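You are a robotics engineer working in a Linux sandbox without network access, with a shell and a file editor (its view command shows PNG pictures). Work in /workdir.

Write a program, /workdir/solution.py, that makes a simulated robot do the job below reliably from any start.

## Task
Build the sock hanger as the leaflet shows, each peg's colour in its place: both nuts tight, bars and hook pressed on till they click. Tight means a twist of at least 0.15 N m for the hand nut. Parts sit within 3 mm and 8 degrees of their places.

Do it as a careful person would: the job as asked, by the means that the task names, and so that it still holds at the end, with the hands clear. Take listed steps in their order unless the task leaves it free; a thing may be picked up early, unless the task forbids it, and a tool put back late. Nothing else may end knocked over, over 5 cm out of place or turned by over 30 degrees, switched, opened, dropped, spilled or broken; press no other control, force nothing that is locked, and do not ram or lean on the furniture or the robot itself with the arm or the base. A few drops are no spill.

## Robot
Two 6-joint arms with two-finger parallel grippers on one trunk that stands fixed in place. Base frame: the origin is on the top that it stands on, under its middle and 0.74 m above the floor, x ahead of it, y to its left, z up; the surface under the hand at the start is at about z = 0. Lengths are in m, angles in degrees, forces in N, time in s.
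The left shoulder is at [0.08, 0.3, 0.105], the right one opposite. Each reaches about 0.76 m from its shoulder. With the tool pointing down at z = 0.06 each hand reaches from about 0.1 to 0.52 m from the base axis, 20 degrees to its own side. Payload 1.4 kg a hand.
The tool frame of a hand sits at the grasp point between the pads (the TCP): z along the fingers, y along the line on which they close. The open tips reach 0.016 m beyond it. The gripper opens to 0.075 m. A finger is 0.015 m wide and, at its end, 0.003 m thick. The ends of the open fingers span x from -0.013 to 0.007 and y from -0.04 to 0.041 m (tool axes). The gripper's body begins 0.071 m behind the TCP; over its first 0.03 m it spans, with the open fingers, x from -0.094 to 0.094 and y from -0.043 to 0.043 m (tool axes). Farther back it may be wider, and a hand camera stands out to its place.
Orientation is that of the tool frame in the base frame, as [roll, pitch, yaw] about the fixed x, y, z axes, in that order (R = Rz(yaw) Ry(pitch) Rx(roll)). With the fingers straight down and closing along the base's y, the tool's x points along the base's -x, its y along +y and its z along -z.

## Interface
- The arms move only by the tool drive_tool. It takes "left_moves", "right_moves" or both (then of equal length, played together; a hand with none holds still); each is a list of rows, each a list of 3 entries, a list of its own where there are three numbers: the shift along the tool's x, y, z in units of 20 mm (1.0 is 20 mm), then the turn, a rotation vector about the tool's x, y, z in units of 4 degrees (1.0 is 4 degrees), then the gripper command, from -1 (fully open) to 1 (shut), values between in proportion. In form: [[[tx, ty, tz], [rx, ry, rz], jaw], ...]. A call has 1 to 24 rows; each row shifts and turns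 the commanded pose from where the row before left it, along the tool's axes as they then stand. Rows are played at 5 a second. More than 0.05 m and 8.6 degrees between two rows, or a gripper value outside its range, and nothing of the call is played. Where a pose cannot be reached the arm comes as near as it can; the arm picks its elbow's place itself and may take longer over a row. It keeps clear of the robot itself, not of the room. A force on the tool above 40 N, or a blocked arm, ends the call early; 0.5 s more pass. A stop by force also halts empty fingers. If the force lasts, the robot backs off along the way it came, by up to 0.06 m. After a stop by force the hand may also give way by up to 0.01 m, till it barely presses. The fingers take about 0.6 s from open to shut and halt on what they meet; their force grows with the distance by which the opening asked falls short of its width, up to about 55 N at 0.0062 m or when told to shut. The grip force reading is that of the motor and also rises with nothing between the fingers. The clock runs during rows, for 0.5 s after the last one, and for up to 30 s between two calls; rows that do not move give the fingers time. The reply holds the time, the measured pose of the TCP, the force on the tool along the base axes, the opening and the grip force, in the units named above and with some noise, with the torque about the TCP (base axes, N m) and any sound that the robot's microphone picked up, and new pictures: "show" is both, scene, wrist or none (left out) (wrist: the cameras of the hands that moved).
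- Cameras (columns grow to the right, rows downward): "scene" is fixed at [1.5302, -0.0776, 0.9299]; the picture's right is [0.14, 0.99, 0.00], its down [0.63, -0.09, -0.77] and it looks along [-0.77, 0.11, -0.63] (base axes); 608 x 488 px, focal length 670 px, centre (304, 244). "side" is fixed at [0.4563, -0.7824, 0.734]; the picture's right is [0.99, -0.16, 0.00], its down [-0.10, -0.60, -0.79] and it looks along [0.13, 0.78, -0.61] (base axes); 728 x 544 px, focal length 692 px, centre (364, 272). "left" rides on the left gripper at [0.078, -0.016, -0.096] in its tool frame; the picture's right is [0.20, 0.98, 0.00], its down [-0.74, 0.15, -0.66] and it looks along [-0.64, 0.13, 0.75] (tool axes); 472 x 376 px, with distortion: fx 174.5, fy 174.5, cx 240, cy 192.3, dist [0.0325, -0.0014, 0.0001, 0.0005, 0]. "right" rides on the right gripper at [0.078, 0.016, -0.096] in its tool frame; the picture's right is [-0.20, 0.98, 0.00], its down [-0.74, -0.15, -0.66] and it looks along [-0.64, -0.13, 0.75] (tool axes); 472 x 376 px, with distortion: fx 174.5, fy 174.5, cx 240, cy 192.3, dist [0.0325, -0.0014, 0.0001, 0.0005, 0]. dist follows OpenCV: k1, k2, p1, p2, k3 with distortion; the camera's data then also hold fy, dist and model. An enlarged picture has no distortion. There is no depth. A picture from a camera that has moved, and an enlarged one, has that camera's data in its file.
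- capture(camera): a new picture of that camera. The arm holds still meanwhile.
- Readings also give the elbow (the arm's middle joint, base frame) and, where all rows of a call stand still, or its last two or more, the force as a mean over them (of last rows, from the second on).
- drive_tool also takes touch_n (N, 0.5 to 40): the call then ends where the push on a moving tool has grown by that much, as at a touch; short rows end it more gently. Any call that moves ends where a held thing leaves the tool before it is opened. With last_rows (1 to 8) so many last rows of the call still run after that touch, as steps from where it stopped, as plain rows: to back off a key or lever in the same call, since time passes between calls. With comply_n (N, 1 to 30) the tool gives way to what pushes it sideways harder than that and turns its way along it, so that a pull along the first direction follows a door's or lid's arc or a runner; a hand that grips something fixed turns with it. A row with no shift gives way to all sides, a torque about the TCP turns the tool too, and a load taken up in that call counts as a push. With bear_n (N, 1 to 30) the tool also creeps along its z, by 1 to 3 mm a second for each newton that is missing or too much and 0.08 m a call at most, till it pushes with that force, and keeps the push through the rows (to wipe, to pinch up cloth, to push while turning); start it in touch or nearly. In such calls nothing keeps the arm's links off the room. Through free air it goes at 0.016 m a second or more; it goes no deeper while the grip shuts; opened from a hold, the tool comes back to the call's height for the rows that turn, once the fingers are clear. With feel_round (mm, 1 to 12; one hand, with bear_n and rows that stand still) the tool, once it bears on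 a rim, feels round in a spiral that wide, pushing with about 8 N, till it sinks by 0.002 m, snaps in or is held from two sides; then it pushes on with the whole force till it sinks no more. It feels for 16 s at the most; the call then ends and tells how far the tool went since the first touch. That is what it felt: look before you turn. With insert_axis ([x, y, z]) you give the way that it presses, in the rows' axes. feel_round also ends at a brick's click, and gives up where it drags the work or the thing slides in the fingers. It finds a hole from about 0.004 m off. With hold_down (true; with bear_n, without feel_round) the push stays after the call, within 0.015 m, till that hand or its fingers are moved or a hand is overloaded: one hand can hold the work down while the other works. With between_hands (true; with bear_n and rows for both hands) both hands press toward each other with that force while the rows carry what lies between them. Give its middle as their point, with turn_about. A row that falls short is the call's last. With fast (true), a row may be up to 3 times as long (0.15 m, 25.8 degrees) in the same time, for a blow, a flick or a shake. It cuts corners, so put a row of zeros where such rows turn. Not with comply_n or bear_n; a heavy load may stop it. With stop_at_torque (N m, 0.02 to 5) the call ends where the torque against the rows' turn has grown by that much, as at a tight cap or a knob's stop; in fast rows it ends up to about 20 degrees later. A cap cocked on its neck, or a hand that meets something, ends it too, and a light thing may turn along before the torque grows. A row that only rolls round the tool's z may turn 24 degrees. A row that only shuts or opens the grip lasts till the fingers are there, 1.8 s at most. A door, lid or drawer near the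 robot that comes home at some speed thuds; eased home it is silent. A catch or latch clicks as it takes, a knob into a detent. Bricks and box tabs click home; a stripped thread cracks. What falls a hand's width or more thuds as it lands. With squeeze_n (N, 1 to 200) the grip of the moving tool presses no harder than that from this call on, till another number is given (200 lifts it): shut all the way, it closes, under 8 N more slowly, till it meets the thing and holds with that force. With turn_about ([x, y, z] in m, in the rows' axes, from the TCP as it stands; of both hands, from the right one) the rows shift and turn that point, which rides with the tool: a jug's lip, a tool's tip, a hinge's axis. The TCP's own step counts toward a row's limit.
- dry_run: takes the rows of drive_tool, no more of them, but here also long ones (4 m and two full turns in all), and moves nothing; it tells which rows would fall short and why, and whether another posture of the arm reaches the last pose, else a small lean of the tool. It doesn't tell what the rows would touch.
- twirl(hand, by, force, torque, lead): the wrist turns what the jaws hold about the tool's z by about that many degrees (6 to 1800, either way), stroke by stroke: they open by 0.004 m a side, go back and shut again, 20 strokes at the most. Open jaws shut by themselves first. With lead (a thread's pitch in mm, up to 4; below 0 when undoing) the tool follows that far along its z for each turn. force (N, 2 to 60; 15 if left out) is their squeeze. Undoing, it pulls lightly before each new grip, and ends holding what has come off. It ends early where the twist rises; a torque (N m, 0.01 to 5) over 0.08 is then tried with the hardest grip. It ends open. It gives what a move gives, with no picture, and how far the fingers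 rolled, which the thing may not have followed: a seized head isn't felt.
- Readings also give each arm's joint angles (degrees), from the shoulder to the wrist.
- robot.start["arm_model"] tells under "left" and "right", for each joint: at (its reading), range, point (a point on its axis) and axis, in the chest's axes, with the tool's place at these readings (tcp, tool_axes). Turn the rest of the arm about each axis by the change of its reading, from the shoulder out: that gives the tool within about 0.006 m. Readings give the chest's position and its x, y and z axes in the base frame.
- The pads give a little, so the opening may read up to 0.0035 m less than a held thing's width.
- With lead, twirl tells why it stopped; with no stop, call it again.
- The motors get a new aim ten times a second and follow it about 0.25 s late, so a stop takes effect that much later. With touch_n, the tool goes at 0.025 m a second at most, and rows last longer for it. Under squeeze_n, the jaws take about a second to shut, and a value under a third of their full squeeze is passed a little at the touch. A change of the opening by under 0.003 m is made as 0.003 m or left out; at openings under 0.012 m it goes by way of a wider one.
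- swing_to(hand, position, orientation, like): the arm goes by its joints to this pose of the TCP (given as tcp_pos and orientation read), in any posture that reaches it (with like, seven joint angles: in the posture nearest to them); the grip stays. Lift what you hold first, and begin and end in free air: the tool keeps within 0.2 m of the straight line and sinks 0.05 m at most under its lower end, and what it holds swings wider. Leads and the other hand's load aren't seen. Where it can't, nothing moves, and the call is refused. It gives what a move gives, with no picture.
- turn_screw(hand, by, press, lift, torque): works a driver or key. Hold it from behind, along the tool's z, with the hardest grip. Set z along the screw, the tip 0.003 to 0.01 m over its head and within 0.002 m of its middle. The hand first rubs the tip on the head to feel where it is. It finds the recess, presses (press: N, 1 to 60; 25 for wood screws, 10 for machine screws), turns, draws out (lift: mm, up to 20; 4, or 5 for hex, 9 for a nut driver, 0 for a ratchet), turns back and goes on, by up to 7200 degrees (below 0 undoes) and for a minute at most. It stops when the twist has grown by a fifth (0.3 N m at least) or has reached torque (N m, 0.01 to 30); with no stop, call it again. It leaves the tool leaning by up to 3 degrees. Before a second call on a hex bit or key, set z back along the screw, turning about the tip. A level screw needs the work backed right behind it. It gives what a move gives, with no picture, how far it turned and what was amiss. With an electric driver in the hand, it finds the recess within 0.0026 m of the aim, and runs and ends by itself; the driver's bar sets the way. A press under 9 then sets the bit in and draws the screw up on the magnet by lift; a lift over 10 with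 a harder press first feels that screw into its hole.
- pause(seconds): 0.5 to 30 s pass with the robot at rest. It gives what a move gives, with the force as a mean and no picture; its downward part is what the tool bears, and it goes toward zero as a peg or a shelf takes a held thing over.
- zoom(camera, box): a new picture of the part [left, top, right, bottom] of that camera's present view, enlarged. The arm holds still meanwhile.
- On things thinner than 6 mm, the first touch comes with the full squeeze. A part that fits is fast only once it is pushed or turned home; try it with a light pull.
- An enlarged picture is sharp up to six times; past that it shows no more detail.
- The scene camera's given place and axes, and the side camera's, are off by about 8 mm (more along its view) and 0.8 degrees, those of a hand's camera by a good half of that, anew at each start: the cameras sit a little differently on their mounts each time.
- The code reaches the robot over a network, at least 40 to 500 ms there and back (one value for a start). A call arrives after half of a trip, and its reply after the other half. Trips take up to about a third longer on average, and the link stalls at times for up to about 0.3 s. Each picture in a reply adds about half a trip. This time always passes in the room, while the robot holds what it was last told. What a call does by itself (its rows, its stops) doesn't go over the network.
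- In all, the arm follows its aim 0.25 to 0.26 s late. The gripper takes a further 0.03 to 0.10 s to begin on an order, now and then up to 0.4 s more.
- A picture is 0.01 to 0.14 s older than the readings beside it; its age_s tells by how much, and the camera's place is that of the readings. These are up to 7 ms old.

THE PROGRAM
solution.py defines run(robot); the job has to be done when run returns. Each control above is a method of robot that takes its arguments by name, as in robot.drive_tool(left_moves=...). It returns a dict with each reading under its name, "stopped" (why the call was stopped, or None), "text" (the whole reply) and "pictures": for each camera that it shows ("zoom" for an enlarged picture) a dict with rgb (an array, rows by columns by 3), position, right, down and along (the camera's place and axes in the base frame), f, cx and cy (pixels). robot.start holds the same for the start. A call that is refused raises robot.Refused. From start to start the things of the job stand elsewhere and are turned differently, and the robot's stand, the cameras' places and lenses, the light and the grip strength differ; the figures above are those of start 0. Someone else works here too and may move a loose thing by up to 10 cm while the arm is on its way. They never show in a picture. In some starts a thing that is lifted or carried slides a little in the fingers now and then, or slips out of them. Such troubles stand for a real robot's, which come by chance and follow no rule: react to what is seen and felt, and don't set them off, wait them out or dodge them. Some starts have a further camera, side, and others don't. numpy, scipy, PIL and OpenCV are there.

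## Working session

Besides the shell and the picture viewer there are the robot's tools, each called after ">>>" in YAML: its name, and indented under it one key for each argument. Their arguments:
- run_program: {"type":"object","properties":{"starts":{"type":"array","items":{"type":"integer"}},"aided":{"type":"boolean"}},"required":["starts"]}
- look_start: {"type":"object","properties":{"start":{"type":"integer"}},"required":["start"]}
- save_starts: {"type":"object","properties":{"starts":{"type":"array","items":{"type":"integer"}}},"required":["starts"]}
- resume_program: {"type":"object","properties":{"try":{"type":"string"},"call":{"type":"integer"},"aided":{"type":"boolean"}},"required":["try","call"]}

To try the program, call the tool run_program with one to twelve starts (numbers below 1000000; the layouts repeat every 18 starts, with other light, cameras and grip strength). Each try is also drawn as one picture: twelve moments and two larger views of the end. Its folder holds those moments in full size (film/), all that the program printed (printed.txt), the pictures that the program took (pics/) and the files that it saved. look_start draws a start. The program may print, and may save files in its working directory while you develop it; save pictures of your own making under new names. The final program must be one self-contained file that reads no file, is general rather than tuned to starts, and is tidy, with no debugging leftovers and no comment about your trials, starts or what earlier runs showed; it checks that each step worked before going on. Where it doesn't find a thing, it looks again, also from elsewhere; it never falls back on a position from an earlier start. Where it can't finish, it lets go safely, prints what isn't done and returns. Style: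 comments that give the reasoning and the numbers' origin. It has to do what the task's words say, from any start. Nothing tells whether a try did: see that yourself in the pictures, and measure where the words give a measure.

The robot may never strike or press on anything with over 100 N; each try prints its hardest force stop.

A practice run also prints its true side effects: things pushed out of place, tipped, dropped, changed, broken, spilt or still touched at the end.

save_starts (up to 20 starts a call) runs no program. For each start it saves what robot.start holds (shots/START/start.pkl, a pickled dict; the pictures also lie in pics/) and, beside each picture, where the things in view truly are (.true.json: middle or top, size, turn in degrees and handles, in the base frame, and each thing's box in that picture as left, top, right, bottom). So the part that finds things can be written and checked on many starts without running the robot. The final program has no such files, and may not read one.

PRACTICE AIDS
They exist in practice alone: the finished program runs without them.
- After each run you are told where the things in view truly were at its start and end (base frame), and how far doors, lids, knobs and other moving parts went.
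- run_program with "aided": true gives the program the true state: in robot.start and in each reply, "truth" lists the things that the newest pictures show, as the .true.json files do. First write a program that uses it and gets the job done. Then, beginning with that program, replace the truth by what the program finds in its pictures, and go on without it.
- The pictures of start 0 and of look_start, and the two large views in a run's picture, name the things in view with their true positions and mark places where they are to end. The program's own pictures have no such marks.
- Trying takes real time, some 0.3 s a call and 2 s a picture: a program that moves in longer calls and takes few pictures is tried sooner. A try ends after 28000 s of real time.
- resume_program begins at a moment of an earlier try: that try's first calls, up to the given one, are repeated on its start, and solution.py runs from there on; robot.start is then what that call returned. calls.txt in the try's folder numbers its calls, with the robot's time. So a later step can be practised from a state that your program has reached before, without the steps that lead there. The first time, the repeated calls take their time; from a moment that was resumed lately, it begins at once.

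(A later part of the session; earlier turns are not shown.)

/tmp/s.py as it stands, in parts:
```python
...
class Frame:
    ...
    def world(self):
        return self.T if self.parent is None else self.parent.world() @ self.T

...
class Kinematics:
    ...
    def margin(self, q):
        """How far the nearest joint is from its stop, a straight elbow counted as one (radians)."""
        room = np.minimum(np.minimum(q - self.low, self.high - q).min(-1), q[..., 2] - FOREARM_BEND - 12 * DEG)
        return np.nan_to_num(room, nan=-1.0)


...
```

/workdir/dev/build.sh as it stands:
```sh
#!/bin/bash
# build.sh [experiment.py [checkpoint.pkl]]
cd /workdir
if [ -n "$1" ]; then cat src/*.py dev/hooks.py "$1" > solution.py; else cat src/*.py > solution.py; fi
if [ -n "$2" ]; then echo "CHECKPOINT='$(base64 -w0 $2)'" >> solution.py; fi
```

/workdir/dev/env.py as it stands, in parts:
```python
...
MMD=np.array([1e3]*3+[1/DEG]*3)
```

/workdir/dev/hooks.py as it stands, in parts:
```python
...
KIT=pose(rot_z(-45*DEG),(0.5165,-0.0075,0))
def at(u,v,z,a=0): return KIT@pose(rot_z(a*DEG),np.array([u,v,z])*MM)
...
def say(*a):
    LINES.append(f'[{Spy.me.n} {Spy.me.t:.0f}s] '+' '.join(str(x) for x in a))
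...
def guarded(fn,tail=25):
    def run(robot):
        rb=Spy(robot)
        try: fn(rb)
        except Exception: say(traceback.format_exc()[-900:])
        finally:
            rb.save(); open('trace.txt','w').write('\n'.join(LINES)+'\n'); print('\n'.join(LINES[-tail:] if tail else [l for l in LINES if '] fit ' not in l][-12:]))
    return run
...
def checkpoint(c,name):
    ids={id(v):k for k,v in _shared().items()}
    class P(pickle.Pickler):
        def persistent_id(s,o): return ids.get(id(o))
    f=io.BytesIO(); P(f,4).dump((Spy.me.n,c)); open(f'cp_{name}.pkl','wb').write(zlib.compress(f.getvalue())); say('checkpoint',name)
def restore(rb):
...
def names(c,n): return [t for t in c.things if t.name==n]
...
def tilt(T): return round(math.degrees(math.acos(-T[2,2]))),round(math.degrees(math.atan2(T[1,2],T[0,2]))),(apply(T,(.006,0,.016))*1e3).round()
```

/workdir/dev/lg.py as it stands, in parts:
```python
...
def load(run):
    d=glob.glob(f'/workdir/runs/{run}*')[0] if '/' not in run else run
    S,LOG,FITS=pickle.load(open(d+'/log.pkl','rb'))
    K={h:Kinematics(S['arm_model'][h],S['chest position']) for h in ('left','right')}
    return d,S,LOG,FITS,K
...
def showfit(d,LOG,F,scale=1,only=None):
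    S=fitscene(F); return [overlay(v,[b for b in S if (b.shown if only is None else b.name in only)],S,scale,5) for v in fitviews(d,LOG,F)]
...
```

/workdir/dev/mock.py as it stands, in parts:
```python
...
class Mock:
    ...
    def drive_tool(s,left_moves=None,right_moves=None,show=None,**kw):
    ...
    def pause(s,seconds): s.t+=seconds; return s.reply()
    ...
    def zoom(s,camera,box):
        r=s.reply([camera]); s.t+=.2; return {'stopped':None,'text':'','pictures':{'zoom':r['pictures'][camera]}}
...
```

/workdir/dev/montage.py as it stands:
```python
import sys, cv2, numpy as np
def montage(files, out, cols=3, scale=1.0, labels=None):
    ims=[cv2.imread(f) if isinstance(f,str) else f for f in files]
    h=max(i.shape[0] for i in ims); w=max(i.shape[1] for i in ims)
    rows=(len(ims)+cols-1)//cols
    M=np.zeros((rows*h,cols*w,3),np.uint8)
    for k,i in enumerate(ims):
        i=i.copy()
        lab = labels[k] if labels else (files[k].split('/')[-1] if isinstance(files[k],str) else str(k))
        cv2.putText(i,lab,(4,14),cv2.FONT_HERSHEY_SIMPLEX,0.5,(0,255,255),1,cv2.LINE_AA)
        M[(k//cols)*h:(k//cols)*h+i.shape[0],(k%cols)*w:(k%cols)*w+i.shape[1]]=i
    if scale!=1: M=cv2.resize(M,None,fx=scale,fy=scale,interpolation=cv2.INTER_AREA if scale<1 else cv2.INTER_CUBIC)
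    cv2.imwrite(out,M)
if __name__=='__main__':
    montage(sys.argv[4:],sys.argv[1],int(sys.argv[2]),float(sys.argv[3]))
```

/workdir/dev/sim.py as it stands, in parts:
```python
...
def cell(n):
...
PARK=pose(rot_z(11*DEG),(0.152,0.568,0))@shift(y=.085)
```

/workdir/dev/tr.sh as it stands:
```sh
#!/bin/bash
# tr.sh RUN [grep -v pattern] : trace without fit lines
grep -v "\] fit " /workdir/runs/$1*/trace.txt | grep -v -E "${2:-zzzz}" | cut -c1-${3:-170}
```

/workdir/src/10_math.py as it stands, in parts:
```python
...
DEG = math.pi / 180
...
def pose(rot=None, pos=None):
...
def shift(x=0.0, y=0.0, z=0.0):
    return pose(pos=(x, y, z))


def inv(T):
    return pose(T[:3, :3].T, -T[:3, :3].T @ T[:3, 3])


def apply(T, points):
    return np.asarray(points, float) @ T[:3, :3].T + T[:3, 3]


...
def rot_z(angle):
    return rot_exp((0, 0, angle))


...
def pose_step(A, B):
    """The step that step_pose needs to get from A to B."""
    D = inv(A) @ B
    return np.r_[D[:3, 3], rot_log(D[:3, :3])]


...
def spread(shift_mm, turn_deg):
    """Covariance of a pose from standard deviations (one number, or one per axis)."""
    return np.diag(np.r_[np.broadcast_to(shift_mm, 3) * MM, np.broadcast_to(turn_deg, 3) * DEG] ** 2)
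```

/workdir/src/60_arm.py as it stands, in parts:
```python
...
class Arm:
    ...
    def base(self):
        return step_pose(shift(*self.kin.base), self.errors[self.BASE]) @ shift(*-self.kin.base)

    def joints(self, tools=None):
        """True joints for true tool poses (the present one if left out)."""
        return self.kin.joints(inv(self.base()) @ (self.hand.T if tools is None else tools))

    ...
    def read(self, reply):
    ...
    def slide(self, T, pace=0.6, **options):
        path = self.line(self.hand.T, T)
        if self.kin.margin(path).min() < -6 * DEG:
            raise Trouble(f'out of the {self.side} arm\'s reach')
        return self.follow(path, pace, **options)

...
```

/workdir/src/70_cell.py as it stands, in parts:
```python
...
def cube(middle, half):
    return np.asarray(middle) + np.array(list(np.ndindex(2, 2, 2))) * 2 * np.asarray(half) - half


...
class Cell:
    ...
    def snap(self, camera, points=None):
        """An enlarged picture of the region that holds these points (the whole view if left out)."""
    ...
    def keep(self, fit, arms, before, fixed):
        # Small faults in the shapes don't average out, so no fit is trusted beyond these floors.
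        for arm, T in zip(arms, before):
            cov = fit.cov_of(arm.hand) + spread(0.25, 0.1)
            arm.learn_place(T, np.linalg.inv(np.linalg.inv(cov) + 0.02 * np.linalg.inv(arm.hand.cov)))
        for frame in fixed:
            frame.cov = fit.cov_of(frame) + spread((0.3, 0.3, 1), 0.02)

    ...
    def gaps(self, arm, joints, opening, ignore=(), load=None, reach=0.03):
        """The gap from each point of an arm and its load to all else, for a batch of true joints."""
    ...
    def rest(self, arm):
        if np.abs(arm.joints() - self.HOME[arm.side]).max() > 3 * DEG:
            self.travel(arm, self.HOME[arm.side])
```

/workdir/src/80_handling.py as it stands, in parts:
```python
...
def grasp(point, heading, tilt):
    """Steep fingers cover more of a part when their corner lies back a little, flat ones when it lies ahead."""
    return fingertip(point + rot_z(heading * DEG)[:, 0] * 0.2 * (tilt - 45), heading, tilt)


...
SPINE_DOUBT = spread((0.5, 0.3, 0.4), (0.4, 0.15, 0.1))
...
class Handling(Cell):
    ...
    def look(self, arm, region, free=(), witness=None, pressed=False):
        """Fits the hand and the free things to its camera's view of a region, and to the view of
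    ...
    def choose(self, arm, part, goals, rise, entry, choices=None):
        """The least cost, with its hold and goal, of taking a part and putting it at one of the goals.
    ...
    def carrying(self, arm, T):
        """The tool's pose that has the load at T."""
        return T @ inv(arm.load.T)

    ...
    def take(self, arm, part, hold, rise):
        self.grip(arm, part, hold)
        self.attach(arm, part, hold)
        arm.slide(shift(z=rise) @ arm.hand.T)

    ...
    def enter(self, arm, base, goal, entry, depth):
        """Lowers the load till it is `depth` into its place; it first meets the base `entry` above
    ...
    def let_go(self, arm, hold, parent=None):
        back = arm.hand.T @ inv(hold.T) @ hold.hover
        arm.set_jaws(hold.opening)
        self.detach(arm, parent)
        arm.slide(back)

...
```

>>> resume_program:
  try: "025_start2"
  call: 165

```text
start 2: the program ran to its end; ended at 259 s after 93 calls; force stops 0; side effects: none; picture: runs/026_start2/film.png
truly, at the start (base frame, m): hanging peg middle [0.387, 0.187, 0.055], turned 135.0 degrees; hanging peg middle [0.29, 0.089, 0.055], turned 135.0 degrees; hanging peg middle [0.324, 0.185, 0.055], turned 135.0 degrees; hanging peg middle [0.42, 0.219, 0.055], turned 135.0 degrees; hanging peg middle [0.322, 0.122, 0.055], turned 135.0 degrees; hanging peg middle [0.356, 0.218, 0.055], turned 135.0 degrees; hanging peg middle [0.259, 0.12, 0.055], turned 135.0 degrees; hanging peg middle [0.355, 0.154, 0.055], turned 135.0 degrees; hanging peg middle [0.389, 0.25, 0.055], turned 135.0 degrees; hanging peg middle [0.291, 0.153, 0.055], turned 135.0 degrees; hanger post middle [0.318, 0.269, 0.038], turned -135.0 degrees; cross bar middle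 [0.761, -0.252, 0.027], turned 135.0 degrees; cross bar middle [0.732, -0.223, 0.027], turned 135.0 degrees; cross bar middle [0.703, -0.194, 0.027], turned 135.0 degrees; cross bar middle [0.674, -0.165, 0.027], turned 135.0 degrees; hand nut middle [0.608, 0.042, 0.019], turned 135.0 degrees
truly, at the end (base frame, m): hanging peg middle [0.387, 0.186, 0.055], turned 135.0 degrees; hanging peg middle [0.289, 0.089, 0.055], turned 135.0 degrees; hanging peg middle [0.323, 0.185, 0.055], turned 135.0 degrees; hanging peg middle [0.42, 0.219, 0.055], turned 135.0 degrees; hanging peg middle [0.322, 0.121, 0.055], turned 135.0 degrees; hanging peg middle [0.356, 0.218, 0.055], turned 135.0 degrees; hanging peg middle [0.258, 0.12, 0.055], turned 135.0 degrees; hanging peg middle [0.355, 0.154, 0.055], turned 135.0 degrees; hanging peg middle [0.389, 0.25, 0.055], turned 135.0 degrees; hanging peg middle [0.291, 0.153, 0.055], turned 135.0 degrees; hanger post middle [0.318, 0.268, 0.038], turned -135.0 degrees; cross bar middle [0.611, -0.104, 0.095], turned 135.0 degrees; cross bar middle [0.572, -0.065, 0.095], turned 133.0 degrees; cross bar middle [0.459, 0.048, 0.095], turned 134.0 degrees; cross bar middle [0.42, 0.087, 0.095], turned 135.0 degrees; hand nut middle [0.607, 0.042, 0.019], turned 135.0 degrees
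[246 249s]   push right 16 [ 0.37  1.79 -7.67] [ 2.53 -0.03 -0.25] [ 3.1  3.1 14.2] [-0.43  4.89  4.25  9.38  0.73  0.04]
[247 250s]   push right 17 [ 0.57  2.04 -8.43] [-1.28  0.37  0.03] [-2.4 -1.5 15.8] [-0.44  6.85  3.16  9.62  0.96 -0.66]
[248 250s]   push right 18 [ 0.24  2.44 -7.45] [ 1.32 -2.04  0.  ] [-0.1  0.2 15.4] [ 0.22  5.55  4.71 10.14  1.34 -0.59]
[249 251s]   push right 19 [ 0.5   2.66 -8.26] [1.05 0.9  0.1 ] [-3.6 -0.9 17. ] [-0.57  7.11  4.59 11.02  1.18  0.29]
[250 252s] EXTRA {'heard': 'snap'}
[250 252s]   push right 20 [ 0.28  2.91 -8.67] [-1.44 -1.1   0.07] [-2.4 -3.1 19.4] [ 0.14  7.57  4.54 10.63  1.6  -0.61]
[251 253s]   push right 12 [0.15 2.05 1.51] [ 1.3  -1.09  0.06] [ 2.   4.1 15.8] [-0.63  4.21  3.78  6.01 -0.15  0.55]
[252 254s]   push right 4 [-0.05  0.06 -0.33] [-0.17 -0.89  0.05] [-5.  -2.7  2.1] [-0.61  2.01  0.66  2.43 -0.83  0.66]
[253 255s]   push right 1.5 [ 0.05 -0.56 -0.29] [-0.07 -0.81 -0.01] [-1.6  0.8  1.4] [-0.56 -0.42  1.39 -0.51 -0.99  0.66]
[254 256s]   push right 0 [ 0.1  -0.78 -0.81] [-0.13 -0.73 -0.06] [-6.3 -3.8  0.2] [-0.54  0.85 -0.94 -0.1  -1.07  0.62]
[258 258s] bar [-80.19  -0.09  -0.05  -0.75   0.54  -0.68] spine [ 0.46 -0.23  0.1   0.75 -0.03 -0.1 ]
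[258 258s] checkpoint bars
```

```bash
cd /workdir; dev/tr.sh 026 | head -78
```

```text
[165 170s] hold 8.3 (51, 90, array([0., 1., 5.])) [ 12.92  40.2   66.07  28.23 -25.56 -20.11]
[171 176s]   grip [0.86 0.3  1.02]
[172 178s] hold 8.8 (33, 90, array([-0., -2.,  5.])) [-40.21  31.45  69.16  78.94 -33.1  -83.71]
[178 184s]   grip [ 0.05 -0.39 -1.  ]
[180 186s]   push right 1.5 [-0.07 -0.02 -5.28] [-0.13  0.07  0.  ] [2.5 0.  1.8] [0.08 1.35 0.55 0.71 0.75 0.03]
[181 187s]   push left 1.5 [-0.21  0.04 -5.09] [ 0.04  0.15 -0.09] [ 1.6 -0.2  1.5] [-0.03  0.19  0.48 -0.16  1.01  0.04]
[182 188s]   push right 4 [ 0.6  -0.71 -8.62] [-0.08 -0.26 -0.25] [6.5 0.6 3.6] [ 0.06  0.68  0.97  2.85  1.04 -0.  ]
[183 189s]   push left 4 [ -0.06  -1.12 -10.05] [-0.17  0.05 -0.16] [ 3.1 -3.3  5.2] [-0.17  0.16  0.88  0.07  1.71 -0.32]
[184 190s]   push right 7 [-0.04 -0.12 -9.48] [ 0.71  0.75 -0.04] [5.  0.7 7.6] [-0.42  1.47  2.85  4.1   0.96  0.81]
[185 191s]   push right 10 [  0.07  -0.01 -10.93] [-2.02 -0.12 -0.23] [-4.4 -0.8  8.6] [ 0.27  4.95  1.73  8.35  2.77 -0.69]
[186 192s]   push right 13 [ -0.08   0.52 -10.08] [ 1.34 -1.81 -0.31] [ 1.4  1.4 10.9] [-0.4   4.16  4.05  9.99  2.38  0.32]
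[187 193s]   push right 14 [  0.09   0.58 -11.36] [-0.46  1.44 -0.24] [-0.6  0.9 13.6] [-0.38  6.49  3.01 11.21  3.2   0.14]
[188 194s]   push right 15 [ -0.18   1.3  -10.14] [-0.87 -1.92 -0.18] [ 3.8  0.5 14.4] [ 0.16  5.02  4.26 11.55  3.77 -0.65]
[189 195s]   push right 16 [  0.3    0.91 -10.06] [ 1.83 -0.62 -0.05] [ 3.5  0.4 16.4] [-0.47  5.37  4.6  12.53  3.37  0.62]
[190 196s] EXTRA {'heard': 'snap'}
[190 196s]   push right 17 [  0.56   1.03 -12.61] [-1.89  0.08  0.21] [-5.9 -0.4 16. ] [ 0.07  7.53  3.76 13.34  4.47 -0.08]
[191 197s]   push right 9 [ -0.34   0.3  -11.55] [-0.08 -0.31  0.02] [2.1 2.3 8.8] [-0.28  2.55  2.97  6.29  1.95  0.45]
[192 197s]   push right 4 [ -1.01  -0.51 -11.94] [-0.24 -0.04  0.1 ] [1.4 0.8 5.1] [-0.24  1.54  0.5   2.26  0.78  0.53]
[193 198s]   push left 7 [ -0.3   -0.74 -11.89] [0.84 1.65 0.18] [-3.6  4.9  5. ] [-0.38  2.37  1.02  0.32  2.03 -0.15]
[194 199s]   push left 10 [  0.51  -0.27 -11.44] [-1.9  -0.37 -0.02] [ 1.2 -1.7 10.5] [0.35 2.03 2.27 0.3  3.74 0.44]
[195 200s] EXTRA {'heard': 'snap'}
[195 200s]   push left 13 [ 1.95 -0.14 -5.49] [ 1.15 -2.43 -0.16] [ 2.  -0.6 17.5] [-0.42  3.5   3.25  0.75  4.32 -0.51]
[196 201s]   push left 5 [-0.1  -0.34 -2.37] [ 0.4  -0.59  0.06] [-6.8  4.4  2. ] [0.48 2.74 0.14 0.85 2.63 0.76]
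[197 202s]   push left 4 [-0.58 -0.43 -2.02] [ 0.29 -0.16  0.09] [-7.   5.8  0.7] [ 0.45  2.12 -0.12  0.77  2.23  0.71]
[198 203s]   push right 1.5 [-0.84 -1.48 -0.25] [ 0.2  -0.04 -0.13] [-4.8  0.5 -4.4] [-0.13  0.2  -0.9   1.75  0.17  0.29]
[199 204s]   push left 1.5 [-0.07 -0.12 -2.  ] [ 0.07 -0.1   0.14] [-3.3  2.7 -0.9] [ 0.32  1.17 -0.03 -0.22  1.02  0.62]
[200 205s]   push right 0 [-0.22 -0.74 -1.25] [-0.26  0.04  0.16] [-6.6 -1.5 -2.1] [-0.03  0.79 -0.52 -0.05 -0.12 -0.1 ]
[201 206s]   push left 0 [ 0.02 -0.24 -1.67] [-0.14 -0.02  0.14] [-2.1  2.8 -0.1] [ 0.25  0.66 -0.74  0.61 -0.46  0.54]
[207 211s] bar [134.87  -0.25  -0.17  -0.71   0.81  -0.72] spine [ 1.04 -0.22  0.35  0.94 -0.01  0.31]
[209 211s] bar [-135.26    0.18    0.11   -0.04    1.11   -0.39] spine [ 0.99 -0.06  0.25  0.12  0.04  0.12]
[210 215s] hold 7.6 (42, 90, array([-0., -1.,  5.])) [ 20.13  40.33  60.95  39.84 -15.91 -14.81]
[217 222s]   grip [-0.27  0.09 -0.11]
[219 223s]   push right 1.5 [-0.31  0.15 -5.16] [0.06 0.03 0.08] [-3.2 -0.7 -0.1] [0.12 0.42 0.31 0.85 0.77 0.08]
[220 224s]   push right 4 [-0.06  0.48 -8.38] [-0.19  0.07  0.13] [0.3 0.6 7.3] [0.06 1.98 2.21 1.48 1.15 0.03]
[221 225s]   push right 7 [ 0.42  0.7  -7.15] [ 1.83  0.83 -0.19] [2.3 1.3 7.6] [-0.39  1.97  1.62  5.08  0.74  0.23]
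[222 226s]   push right 10 [ 0.24  0.55 -8.69] [-1.92 -0.28  0.12] [-6.9 -2.6  8.2] [ 0.24  4.63  1.67  7.4   2.1  -0.48]
[223 227s] EXTRA {'heard': 'snap'}
[223 227s]   push right 13 [ 0.6   1.08 -2.64] [ 2.4  -2.1   0.03] [ 2.3  0.8 14.3] [-0.36  4.63  3.52  9.34  1.69  0.46]
[224 228s]   push right 5 [-0.13  0.94  0.88] [ 0.12 -0.76  0.22] [-8.7 -2.1  3.7] [-0.49  2.89  1.19  3.63  0.16  0.77]
[225 229s]   push right 4 [0.05 0.79 1.75] [ 0.02 -0.62  0.24] [1.5 1.9 5.7] [-0.43  2.37  0.83  3.03  0.08  0.85]
[226 230s]   push right 1.5 [0.1  0.11 1.72] [ 0.52 -0.79  0.22] [5.5 2.7 3.3] [-0.38  0.14  0.43  0.67 -0.36  0.84]
[227 231s]   push right 0 [ 0.   -0.25  0.6 ] [ 0.2  -0.45  0.34] [-5.  -0.8  0.2] [-0.29  1.18 -1.19  0.87 -0.38  1.  ]
[231 233s] bar [79.36  0.16 -0.45 -0.86  1.04 -2.53] spine [ 0.67 -0.2   0.4   0.95  0.01  0.05]
[231 233s] hold 6.4 (33, 90, array([-0., -2.,  5.])) [38.69 36.51 64.06 46.2  -5.95 -3.45]
[237 240s]   grip [-0.18 -0.75 -0.74]
[239 242s]   push right 1.5 [-0.03 -0.22 -4.24] [-0.05  0.01 -0.02] [1.1 1.4 5.6] [-0.03  0.39  0.62  0.32  0.28 -0.01]
[240 243s]   push right 4 [ 0.23  0.09 -8.98] [-0.04  0.   -0.06] [-2.5 -1.4  3. ] [-0.12  1.16  1.45  1.65  0.31 -0.07]
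[241 244s]   push right 7 [ 0.13  0.6  -8.28] [ 1.95  0.83 -0.19] [3.8 3.9 9.4] [-0.48  1.94  1.47  4.35 -0.12  0.3 ]
[242 245s]   push right 10 [ 0.46  1.44 -8.8 ] [-1.83 -0.28  0.03] [-3.4 -4.2  7.8] [ 0.23  4.1   2.    5.7   1.14 -0.47]
[243 246s]   push right 13 [ 0.16  1.51 -7.61] [ 2.11 -1.61  0.02] [ 4.4  3.2 13.1] [ 0.15  3.86  3.45  7.64  1.02 -0.48]
[244 247s]   push right 14 [ 0.31  1.11 -8.99] [-0.29  1.47  0.22] [-5.5 -1.9 11.9] [-0.41  5.43  3.12  7.91  1.07  0.46]
[245 248s]   push right 15 [ 0.1   1.7  -8.63] [-0.83 -1.63 -0.04] [ 0.1  1.1 15.3] [ 0.24  5.99  3.26  8.46  1.28 -0.65]
[246 249s]   push right 16 [ 0.37  1.79 -7.67] [ 2.53 -0.03 -0.25] [ 3.1  3.1 14.2] [-0.43  4.89  4.25  9.38  0.73  0.04]
[247 250s]   push right 17 [ 0.57  2.04 -8.43] [-1.28  0.37  0.03] [-2.4 -1.5 15.8] [-0.44  6.85  3.16  9.62  0.96 -0.66]
[248 250s]   push right 18 [ 0.24  2.44 -7.45] [ 1.32 -2.04  0.  ] [-0.1  0.2 15.4] [ 0.22  5.55  4.71 10.14  1.34 -0.59]
[249 251s]   push right 19 [ 0.5   2.66 -8.26] [1.05 0.9  0.1 ] [-3.6 -0.9 17. ] [-0.57  7.11  4.59 11.02  1.18  0.29]
[250 252s] EXTRA {'heard': 'snap'}
[250 252s]   push right 20 [ 0.28  2.91 -8.67] [-1.44 -1.1   0.07] [-2.4 -3.1 19.4] [ 0.14  7.57  4.54 10.63  1.6  -0.61]
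[251 253s]   push right 12 [0.15 2.05 1.51] [ 1.3  -1.09  0.06] [ 2.   4.1 15.8] [-0.63  4.21  3.78  6.01 -0.15  0.55]
[252 254s]   push right 4 [-0.05  0.06 -0.33] [-0.17 -0.89  0.05] [-5.  -2.7  2.1] [-0.61  2.01  0.66  2.43 -0.83  0.66]
[253 255s]   push right 1.5 [ 0.05 -0.56 -0.29] [-0.07 -0.81 -0.01] [-1.6  0.8  1.4] [-0.56 -0.42  1.39 -0.51 -0.99  0.66]
[254 256s]   push right 0 [ 0.1  -0.78 -0.81] [-0.13 -0.73 -0.06] [-6.3 -3.8  0.2] [-0.54  0.85 -0.94 -0.1  -1.07  0.62]
[258 258s] bar [-80.19  -0.09  -0.05  -0.75   0.54  -0.68] spine [ 0.46 -0.23  0.1   0.75 -0.03 -0.1 ]
[258 258s] checkpoint bars
```

```bash
cd /workdir
cat > /tmp/a.py <<'E'
exec(open('/workdir/dev/sim.py').read())
c=cell(2); L,R=c.arms; B=[t for t in c.things if t.name=='bar']; c.leaflet.T=PARK
for b,u in zip(B,(-135,-80,80,135)): b.T=at(u,0,88)
[t for t in c.things if t.name=='post'][0].T=at(0,0,88)
for a in c.arms:
 for u in (-38,38):
  for z in (95,110):
    out=[]
    for t in range(30,70,5):
        hs=np.arange(-90,200,3); T=np.array([at(u,0,z)@grasp(np.array([0,0,8]),h,t) for h in hs]); q=a.joints(T); ok=a.kin.margin(q)>3*DEG
        g=np.zeros(len(hs)); 
        if ok.any(): g[ok]=c.gaps(a,q[ok],.03,reach=.01).min(1)
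        ok&=g>.003
        runs=np.split(np.arange(len(hs)),np.nonzero(np.diff(ok))[0]+1); runs=[r for r in runs if ok[r[0]]]
        if runs: r=max(runs,key=len); out.append(f'{t}:{hs[r[0]]}..{hs[r[-1]]}')
    print(a.side,u,z,*out)
E
python3 /tmp/a.py
cat > dev/e18.py <<'E'
def place(c,a,part,base,G,rise,entry,depth=.007,drop=0):
    W=[base.world()@g for g in G]
    cost,hold,goal=c.choose(a,part,W,rise,entry+.02); goal=G[[w is goal for w in W].index(True)]; say('hold',round(cost,1),tilt(hold.reach),tilt(inv(KIT)@base.world()@goal@hold.T))
    c.take(a,part,hold,rise); say('took',a.width)
    c.enter(a,base,goal,entry,depth)
    a.slide(c.carrying(a,base.world()@shift(z=drop)@goal),.3,free=False); say('down',pose_step(base.world()@goal,part.world())*MMD,a.force)
    c.let_go(a,hold,base)
    part.cov=spread((1,1,4),1.5); base.cov=SPINE_DOUBT; c.look(a,cube(part.world()[:3,3],.06),[part,base],part).keep(); say(part.name,pose_step(goal,part.T)*MMD,'spine',pose_step(at(0,0,88),c.spine.T)*MMD)
def main(rb):
    c=restore(rb); L,R=c.arms; sp=c.spine; c.rest(R)
    place(c,L,names(c,'post')[0],sp,[pose(rot_z(a)) for a in (0,math.pi)],.015,.024)
    checkpoint(c,'post')
    place(c,L,names(c,'nut')[1],sp,[shift(-.038,0,.007)@pose(rot_z(a*DEG)) for a in range(0,360,20)],.015,.017,.005,.011)
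    checkpoint(c,'nut')
run=guarded(main,0)
E
dev/build.sh dev/e18.py runs/026_start2/cp_bars.pkl; python3 dev/mock.py 2 | cut -c1-150
```

```text
left -38 95 30:-42..66 35:-48..72 40:-54..78 45:-57..78 50:-57..81 55:-48..24 60:45..84 65:45..84
left -38 110 30:-36..60 35:-45..69 40:-51..72 45:-54..78 50:-54..78 55:-57..81 60:-42..21 65:45..81
left 38 95 40:-12..12 45:-9..9 50:-9..9 55:-9..9 60:6..6 65:66..69
left 38 110 40:-9..21 45:-18..18 50:-12..12 55:-12..12 60:-12..6 65:60..69
right -38 95 30:45..114 35:33..117 40:27..117 45:21..111 50:18..117 55:60..117 60:60..114 65:57..114
right -38 110 30:54..111 35:39..126 40:30..123 45:24..123 50:21..123 55:18..120 60:60..123 65:63..120
right 38 95 30:66..93 35:63..114 40:63..123 45:69..129 50:63..132 55:63..135 60:66..135 65:66..135
right 38 110 35:42..108 40:57..120 45:57..126 50:57..129 55:60..135 60:57..138 65:60..135
[260 7s] hold 1.4 (47, -30, array([ 0., -0., 22.])) (47, -29, array([  1.,  -1., 110.]))
[265 12s]   grip [ 0.19 -0.13 -0.06]
[267 14s] took 0.0133
[274 22s]   over [ 0.15 -0.27  7.65] aside [0. 0.]
[277 24s]   peck [-0.07  0.65 -7.17] seen [-0.07  0.65 -7.17] [-0.02 -0.    0.07] base [0. 0. 0. 0. 0. 0.] [-0.4  0.9 -0.3]
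[278 25s] down [-0.06  0.44 -0.19 -0.03  0.01  0.07] [-0.4  0.9 -0.3]
[282 28s] post [-0.06  0.44 -0.19 -0.03  0.01  0.07] spine [ 0.46 -0.23  0.1   0.75 -0.03 -0.1 ]
[282 28s] checkpoint post
[282 28s] Traceback (most recent call last):
  File "solution.py", line 1461, in run
    try: fn(rb)
         ~~^^^^
  File "solution.py", line 1539, in main
    place(c,L,names(c,'nut')[1],sp,[shift(-.038,0,.007)@pose(rot_z(a*DEG)) for a in range(0,360,20)],.015,.017,.005,.011)
    ~~~~~^^^^^^^^^^^^^^^^^^^^^^^^^^^^^^^^^^^^^^^^^^^^^^^^^^^^^^^^^^^^^^^^^^^^^^^^^^^^^^^^^^^^^^^^^^^^^^^^^^^^^^^^^^^^^^^^
  File "solution.py", line 1529, in place
    cost,hold,goal=c.choose(a,part,W,rise,entry+.02); goal=G[[w is goal for w in W].index(True)]; say('hold',round(cost,1),tilt(hold.reach),tilt(inv(K
                                                             ~~~~~~~~~~~~~~~~~~~~~~~~~~~~^^^^^^
ValueError: True is not in list

mock ok: calls 24 pictures 10 time 28 cpu 1.8
```

```bash
cd /workdir; cat > /tmp/a.py <<'E'
exec(open('/workdir/dev/sim.py').read())
c=cell(2); L,R=c.arms; B=[t for t in c.things if t.name=='bar']; c.leaflet.T=PARK; N=[t for t in c.things if t.name=='nut']
for mode in ('bars on','no bars'):
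  for b,u in zip(B,(-135,-80,80,135)): b.T=at(u,0,88) if mode=='bars on' else at(300,0,20)
  for a in c.arms:
   for n,u in zip(N,(30,-30)):
    out=[]
    for t in range(15,75,5):
        hs=np.arange(-90,200,3); T=np.array([at(u,100,8)@grasp(np.array([0,0,8]),h,t) for h in hs]); q=a.joints(T); ok=a.kin.margin(q)>3*DEG
        g=np.zeros(len(hs)); 
        if ok.any(): g[ok]=c.gaps(a,q[ok],.034,[n],reach=.01).min(1)
        ok&=g>.004
        runs=np.split(np.arange(len(hs)),np.nonzero(np.diff(ok))[0]+1); runs=[r for r in runs if ok[r[0]]]
        for r in runs: out.append(f'{t}:{hs[r[0]]}..{hs[r[-1]]}')
    print(mode,a.side,u,*out)
E
python3 /tmp/a.py
```

```text
bars on left 30 40:-18..-9 45:-27..-9 50:-33..-6 50:36..36 55:-36..-27
bars on left -30
bars on right 30
bars on right -30
no bars left 30 35:-3..15 40:-18..15 45:-27..15 50:-33..15 50:36..36 55:-36..-27
no bars left -30 25:-21..21 25:66..66 30:-33..21 30:66..69 35:-39..21 40:-42..21 45:-45..30 50:-48..33 55:-48..-27
no bars right 30
no bars right -30 50:42..42
```

```bash
cd /workdir
sed -i "s/names(c,'nut')\[1\]/names(c,'nut')[0]/" dev/e18.py; dev/build.sh dev/e18.py runs/026_start2/cp_bars.pkl; python3 dev/mock.py 2 | cut -c1-150 | tail -9
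```

```text
    reply = self.robot.drive_tool(**{self.side + '_moves': rows[first:first + 24]}, **options)
  File "solution.py", line 1427, in g
    r=f(**kw); s.n+=1; s.t=r.get('time',s.t)
  File "/workdir/dev/mock.py", line 33, in drive_tool
    assert np.linalg.norm(t)*.02<=.05*k and np.linalg.norm(w)*4<=8.6*k and -1<=j<=1,(t,w,j)
           ^^^^^^^^^^^^^^^^^^^^^^^^^^^^^^^^^^^^^^^^^^^^^^^^^^^^^^^^^^^^^^^^^^^^^^^^
AssertionError: ([2.06612275, -0.91848595, 1.1043303], [0.6032978727634486, 1.4856021561761026, -0.6218718323547162], 1.0)

mock ok: calls 31 pictures 12 time 36 cpu 2.4
```

>>> resume_program:
  try: "026_start2"
  call: 258

```text
start 2: the program ran to its end; ended at 273 s after 8 calls; force stops 0; side effects: pa yoke is still touched; picture: runs/027_start2/film.png
truly, at the start (base frame, m): hanging peg middle [0.387, 0.187, 0.055], turned 135.0 degrees; hanging peg middle [0.29, 0.089, 0.055], turned 135.0 degrees; hanging peg middle [0.324, 0.185, 0.055], turned 135.0 degrees; hanging peg middle [0.42, 0.219, 0.055], turned 135.0 degrees; hanging peg middle [0.322, 0.122, 0.055], turned 135.0 degrees; hanging peg middle [0.356, 0.218, 0.055], turned 135.0 degrees; hanging peg middle [0.259, 0.12, 0.055], turned 135.0 degrees; hanging peg middle [0.355, 0.154, 0.055], turned 135.0 degrees; hanging peg middle [0.389, 0.25, 0.055], turned 135.0 degrees; hanging peg middle [0.291, 0.153, 0.055], turned 135.0 degrees; hanger post middle [0.318, 0.269, 0.038], turned -135.0 degrees; cross bar middle [0.761, -0.252, 0.027], turned 135.0 degrees; cross bar middle [0.732, -0.223, 0.027], turned 135.0 degrees; cross bar middle [0.703, -0.194, 0.027], turned 135.0 degrees; cross bar middle [0.674, -0.165, 0.027], turned 135.0 degrees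; hand nut middle [0.608, 0.042, 0.019], turned 135.0 degrees
truly, at the end (base frame, m): hanging peg middle [0.387, 0.186, 0.054], turned 135.0 degrees; hanging peg middle [0.289, 0.089, 0.054], turned 135.0 degrees; hanging peg middle [0.323, 0.185, 0.054], turned 135.0 degrees; hanging peg middle [0.42, 0.219, 0.054], turned 135.0 degrees; hanging peg middle [0.322, 0.121, 0.054], turned 135.0 degrees; hanging peg middle [0.356, 0.218, 0.054], turned 135.0 degrees; hanging peg middle [0.258, 0.12, 0.054], turned 135.0 degrees; hanging peg middle [0.355, 0.154, 0.054], turned 135.0 degrees; hanging peg middle [0.389, 0.25, 0.054], turned 135.0 degrees; hanging peg middle [0.291, 0.153, 0.054], turned 135.0 degrees; hanger post middle [0.318, 0.268, 0.038], turned -135.0 degrees; cross bar middle [0.611, -0.104, 0.094], turned 135.0 degrees; cross bar middle [0.572, -0.065, 0.094], turned 133.0 degrees; cross bar middle [0.459, 0.048, 0.094], turned 134.0 degrees; cross bar middle [0.42, 0.087, 0.094], turned 135.0 degrees; hand nut middle [0.607, 0.042, 0.019], turned 135.0 degrees
[260 266s] hold 1.4 (47, -30, array([ 0., -0., 22.])) (47, -29, array([  1.,  -1., 110.]))
[265 272s]   grip [-0.24 -0.61 -0.6 ]
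[266 273s] Traceback (most recent call last):
  File "solution.py", line 1461, in run
    try: fn(rb)
         ~~^^^^
  File "solution.py", line 1537, in main
    place(c,L,names(c,'post')[0],sp,[pose(rot_z(a)) for a in (0,math.pi)],.015,.024)
    ~~~~~^^^^^^^^^^^^^^^^^^^^^^^^^^^^^^^^^^^^^^^^^^^^^^^^^^^^^^^^^^^^^^^^^^^^^^^^^^^
  File "solution.py", line 1530, in place
    c.take(a,part,hold,rise); say('took',a.width)
    ~~~~~~^^^^^^^^^^^^^^^^^^
  File "solution.py", line 1351, in take
    self.grip(arm, part, hold)
    ~~~~~~~~~^^^^^^^^^^^^^^^^^
  File "solution.py", line 1348, in grip
    raise Trouble(f'the jaws did not close on the {part.name}')
<run_path>.Trouble: the jaws did not close on the post
```

```bash
cd /workdir; cat > /tmp/a.py <<'E'
exec(open('/workdir/dev/lg.py').read())
d,S,LOG,FITS,K=load('027')
print([(e[0],e[1],e[3].get('left_grip_width'),e[3].get('left_grasp_force')) for e in LOG])
ims=showfit(d,LOG,FITS[0],1.5)+showfit(d,LOG,FITS[1],1.5)
montage(ims,'view/a.png',2)
E
python3 /tmp/a.py; grep fit runs/027*/trace.txt
```

```text
[(259, 'drive_tool', 0.0312, 0.1), (260, 'drive_tool', 0.0312, 0.1), (261, 'drive_tool', 0.0282, 0.0), (262, 'zoom', None, None), (263, 'drive_tool', 0.0282, 0.0), (264, 'zoom', None, None), (265, 'swing_to', 0.0282, 0.0), (266, 'drive_tool', 0.0166, 50.1)]
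[262 269s] fit 0 0.74/374 left:5.1,0.7 post:1.5,0.5(0.88/96) cpu0.1
[264 271s] fit 1 0.63/313 left:1.2,0.4 cpu0.1
```

View /workdir/view/a.png

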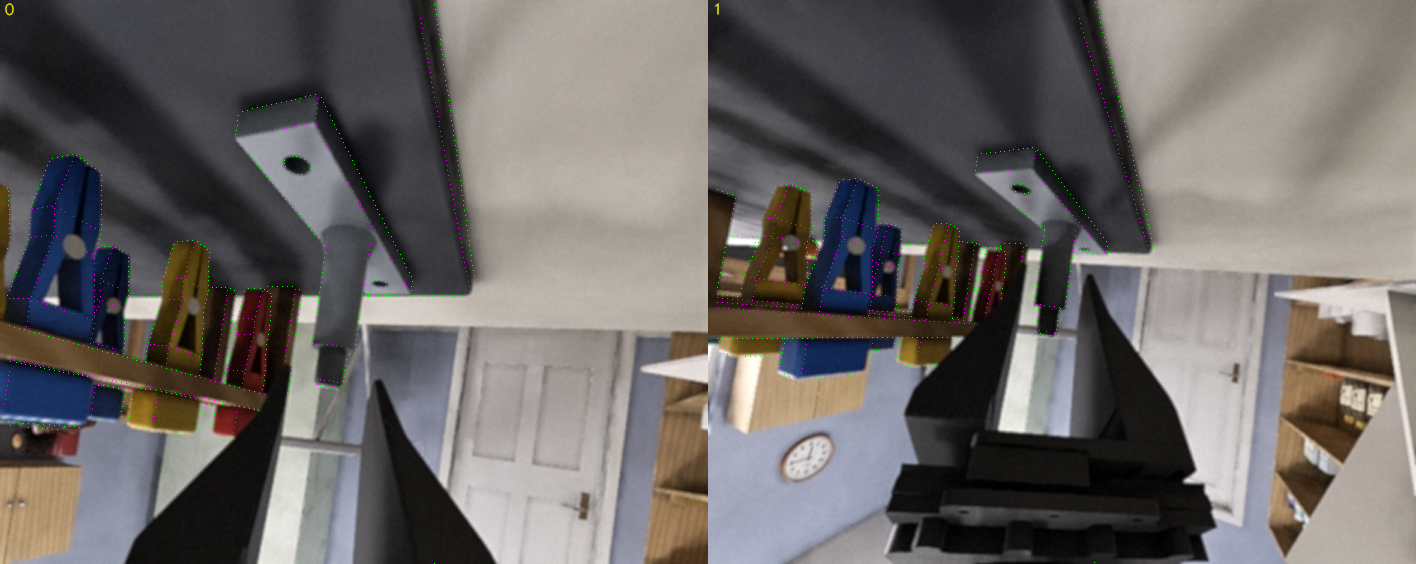

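```bash
cd /workdir; cat > /tmp/a.py <<'E'
exec(open('/workdir/dev/lg.py').read())
for r in ('026','025','014'):
  d,S,LOG,FITS,K=load(r)
  for h in ('left','right'):
    out=[];prev=None
    for e in LOG:
        if h+'_moves' in e[2]:
            j=e[2][h+'_moves'][-1][2]
            if j!=prev: out.append((e[0],round((1-j)/2*75,1),round(e[3][h+'_grip_width']*1e3,1),e[3][h+'_grasp_force']))
            prev=j
    print(r,h,out)
E
python3 /tmp/a.py
```

```text
026 left [(173, 31.0, 30.4, 0.0), (179, 0.0, 15.2, 50.3), (203, 31.0, 31.2, 0.0)]
026 right [(166, 31.0, 31.0, 0.1), (172, 0.0, 15.0, 50.2), (202, 31.0, 31.2, 0.0), (218, 0.0, 15.2, 50.0), (228, 31.0, 31.2, 0.0), (238, 0.0, 15.2, 50.3), (255, 31.0, 31.2, 0.0)]
025 left [(176, 0.0, 0.0, 34.7)]
025 right [(51, 26.9, 27.0, 0.1), (57, 0.0, 11.0, 49.7), (68, 26.9, 27.0, 0.0), (79, 0.0, 11.0, 49.8), (112, 26.9, 27.0, 0.0), (116, 33.7, 34.0, 0.0), (123, 0.0, 18.2, 50.5), (134, 33.7, 34.0, 0.1), (143, 0.0, 18.0, 50.2), (162, 33.7, 34.0, 0.0), (166, 0.0, 0.0, 38.2)]
014 left [(2, 75.0, 75.0, 0.0), (13, 20.0, 20.0, 0.0), (15, 30.0, 30.0, 0.0), (19, 45.0, 45.0, 0.1), (24, 0.0, 2.8, 49.9), (39, 45.0, 44.4, 0.1)]
014 right [(4, 75.0, 75.0, 0.0), (8, 20.0, 20.0, 0.1)]
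```

```bash
cd /workdir; cat > dev/e19.py <<'E'
def main(rb):
    c=restore(rb); P=cube(apply(at(-335,55,40),(0,0,0)),.045)
    r=rb.pause(seconds=1); say(r['left_grip_width'])
    for k in c.fixed: c.snap(k,P)
    rb.zoom(camera='left',box=[160,100,320,227])
    r=rb.drive_tool(left_moves=[[[.5,0,-.5],[0,0,0],1]]*2); say(r['left_grip_width'])
    for k in c.fixed: c.snap(k,P)
    rb.zoom(camera='left',box=[160,100,320,227])
run=guarded(main,0)
E
sed -i 's/\[.5,0,-.5\]/[-.5,0,-.5]/' dev/e19.py; dev/build.sh dev/e19.py runs/026_start2/cp_bars.pkl
```

```text
(no output)
```

>>> resume_program:
  try: "027_start2"
  call: 266

```text
start 2: the program ran to its end; ended at 277 s after 8 calls; force stops 0; side effects: pa yoke is still touched; picture: runs/028_start2/film.png
truly, at the start (base frame, m): hanging peg middle [0.387, 0.187, 0.055], turned 135.0 degrees; hanging peg middle [0.29, 0.089, 0.055], turned 135.0 degrees; hanging peg middle [0.324, 0.185, 0.055], turned 135.0 degrees; hanging peg middle [0.42, 0.219, 0.055], turned 135.0 degrees; hanging peg middle [0.322, 0.122, 0.055], turned 135.0 degrees; hanging peg middle [0.356, 0.218, 0.055], turned 135.0 degrees; hanging peg middle [0.259, 0.12, 0.055], turned 135.0 degrees; hanging peg middle [0.355, 0.154, 0.055], turned 135.0 degrees; hanging peg middle [0.389, 0.25, 0.055], turned 135.0 degrees; hanging peg middle [0.291, 0.153, 0.055], turned 135.0 degrees; hanger post middle [0.318, 0.269, 0.038], turned -135.0 degrees; cross bar middle [0.761, -0.252, 0.027], turned 135.0 degrees; cross bar middle [0.732, -0.223, 0.027], turned 135.0 degrees; cross bar middle [0.703, -0.194, 0.027], turned 135.0 degrees; cross bar middle [0.674, -0.165, 0.027], turned 135.0 degrees; hand nut middle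 [0.608, 0.042, 0.019], turned 135.0 degrees
truly, at the end (base frame, m): hanging peg middle [0.387, 0.186, 0.055], turned 135.0 degrees; hanging peg middle [0.289, 0.089, 0.055], turned 135.0 degrees; hanging peg middle [0.323, 0.185, 0.055], turned 135.0 degrees; hanging peg middle [0.42, 0.219, 0.055], turned 135.0 degrees; hanging peg middle [0.322, 0.121, 0.055], turned 135.0 degrees; hanging peg middle [0.356, 0.218, 0.055], turned 135.0 degrees; hanging peg middle [0.258, 0.12, 0.055], turned 135.0 degrees; hanging peg middle [0.355, 0.154, 0.055], turned 135.0 degrees; hanging peg middle [0.389, 0.25, 0.055], turned 135.0 degrees; hanging peg middle [0.291, 0.153, 0.055], turned 135.0 degrees; hanger post middle [0.314, 0.268, 0.057], turned -135.0 degrees; cross bar middle [0.611, -0.104, 0.095], turned 135.0 degrees; cross bar middle [0.572, -0.065, 0.095], turned 133.0 degrees; cross bar middle [0.459, 0.048, 0.095], turned 134.0 degrees; cross bar middle [0.42, 0.087, 0.095], turned 135.0 degrees; hand nut middle [0.607, 0.042, 0.019], turned 135.0 degrees
[259 275s] 0.0166
[263 276s] 0.0166
```

```bash
cd /workdir; python3 dev/montage.py view/a.png 3 0.8 $(ls runs/028_start2/pics/*zoom.png | tail -6)
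```

```text
(no output)
```

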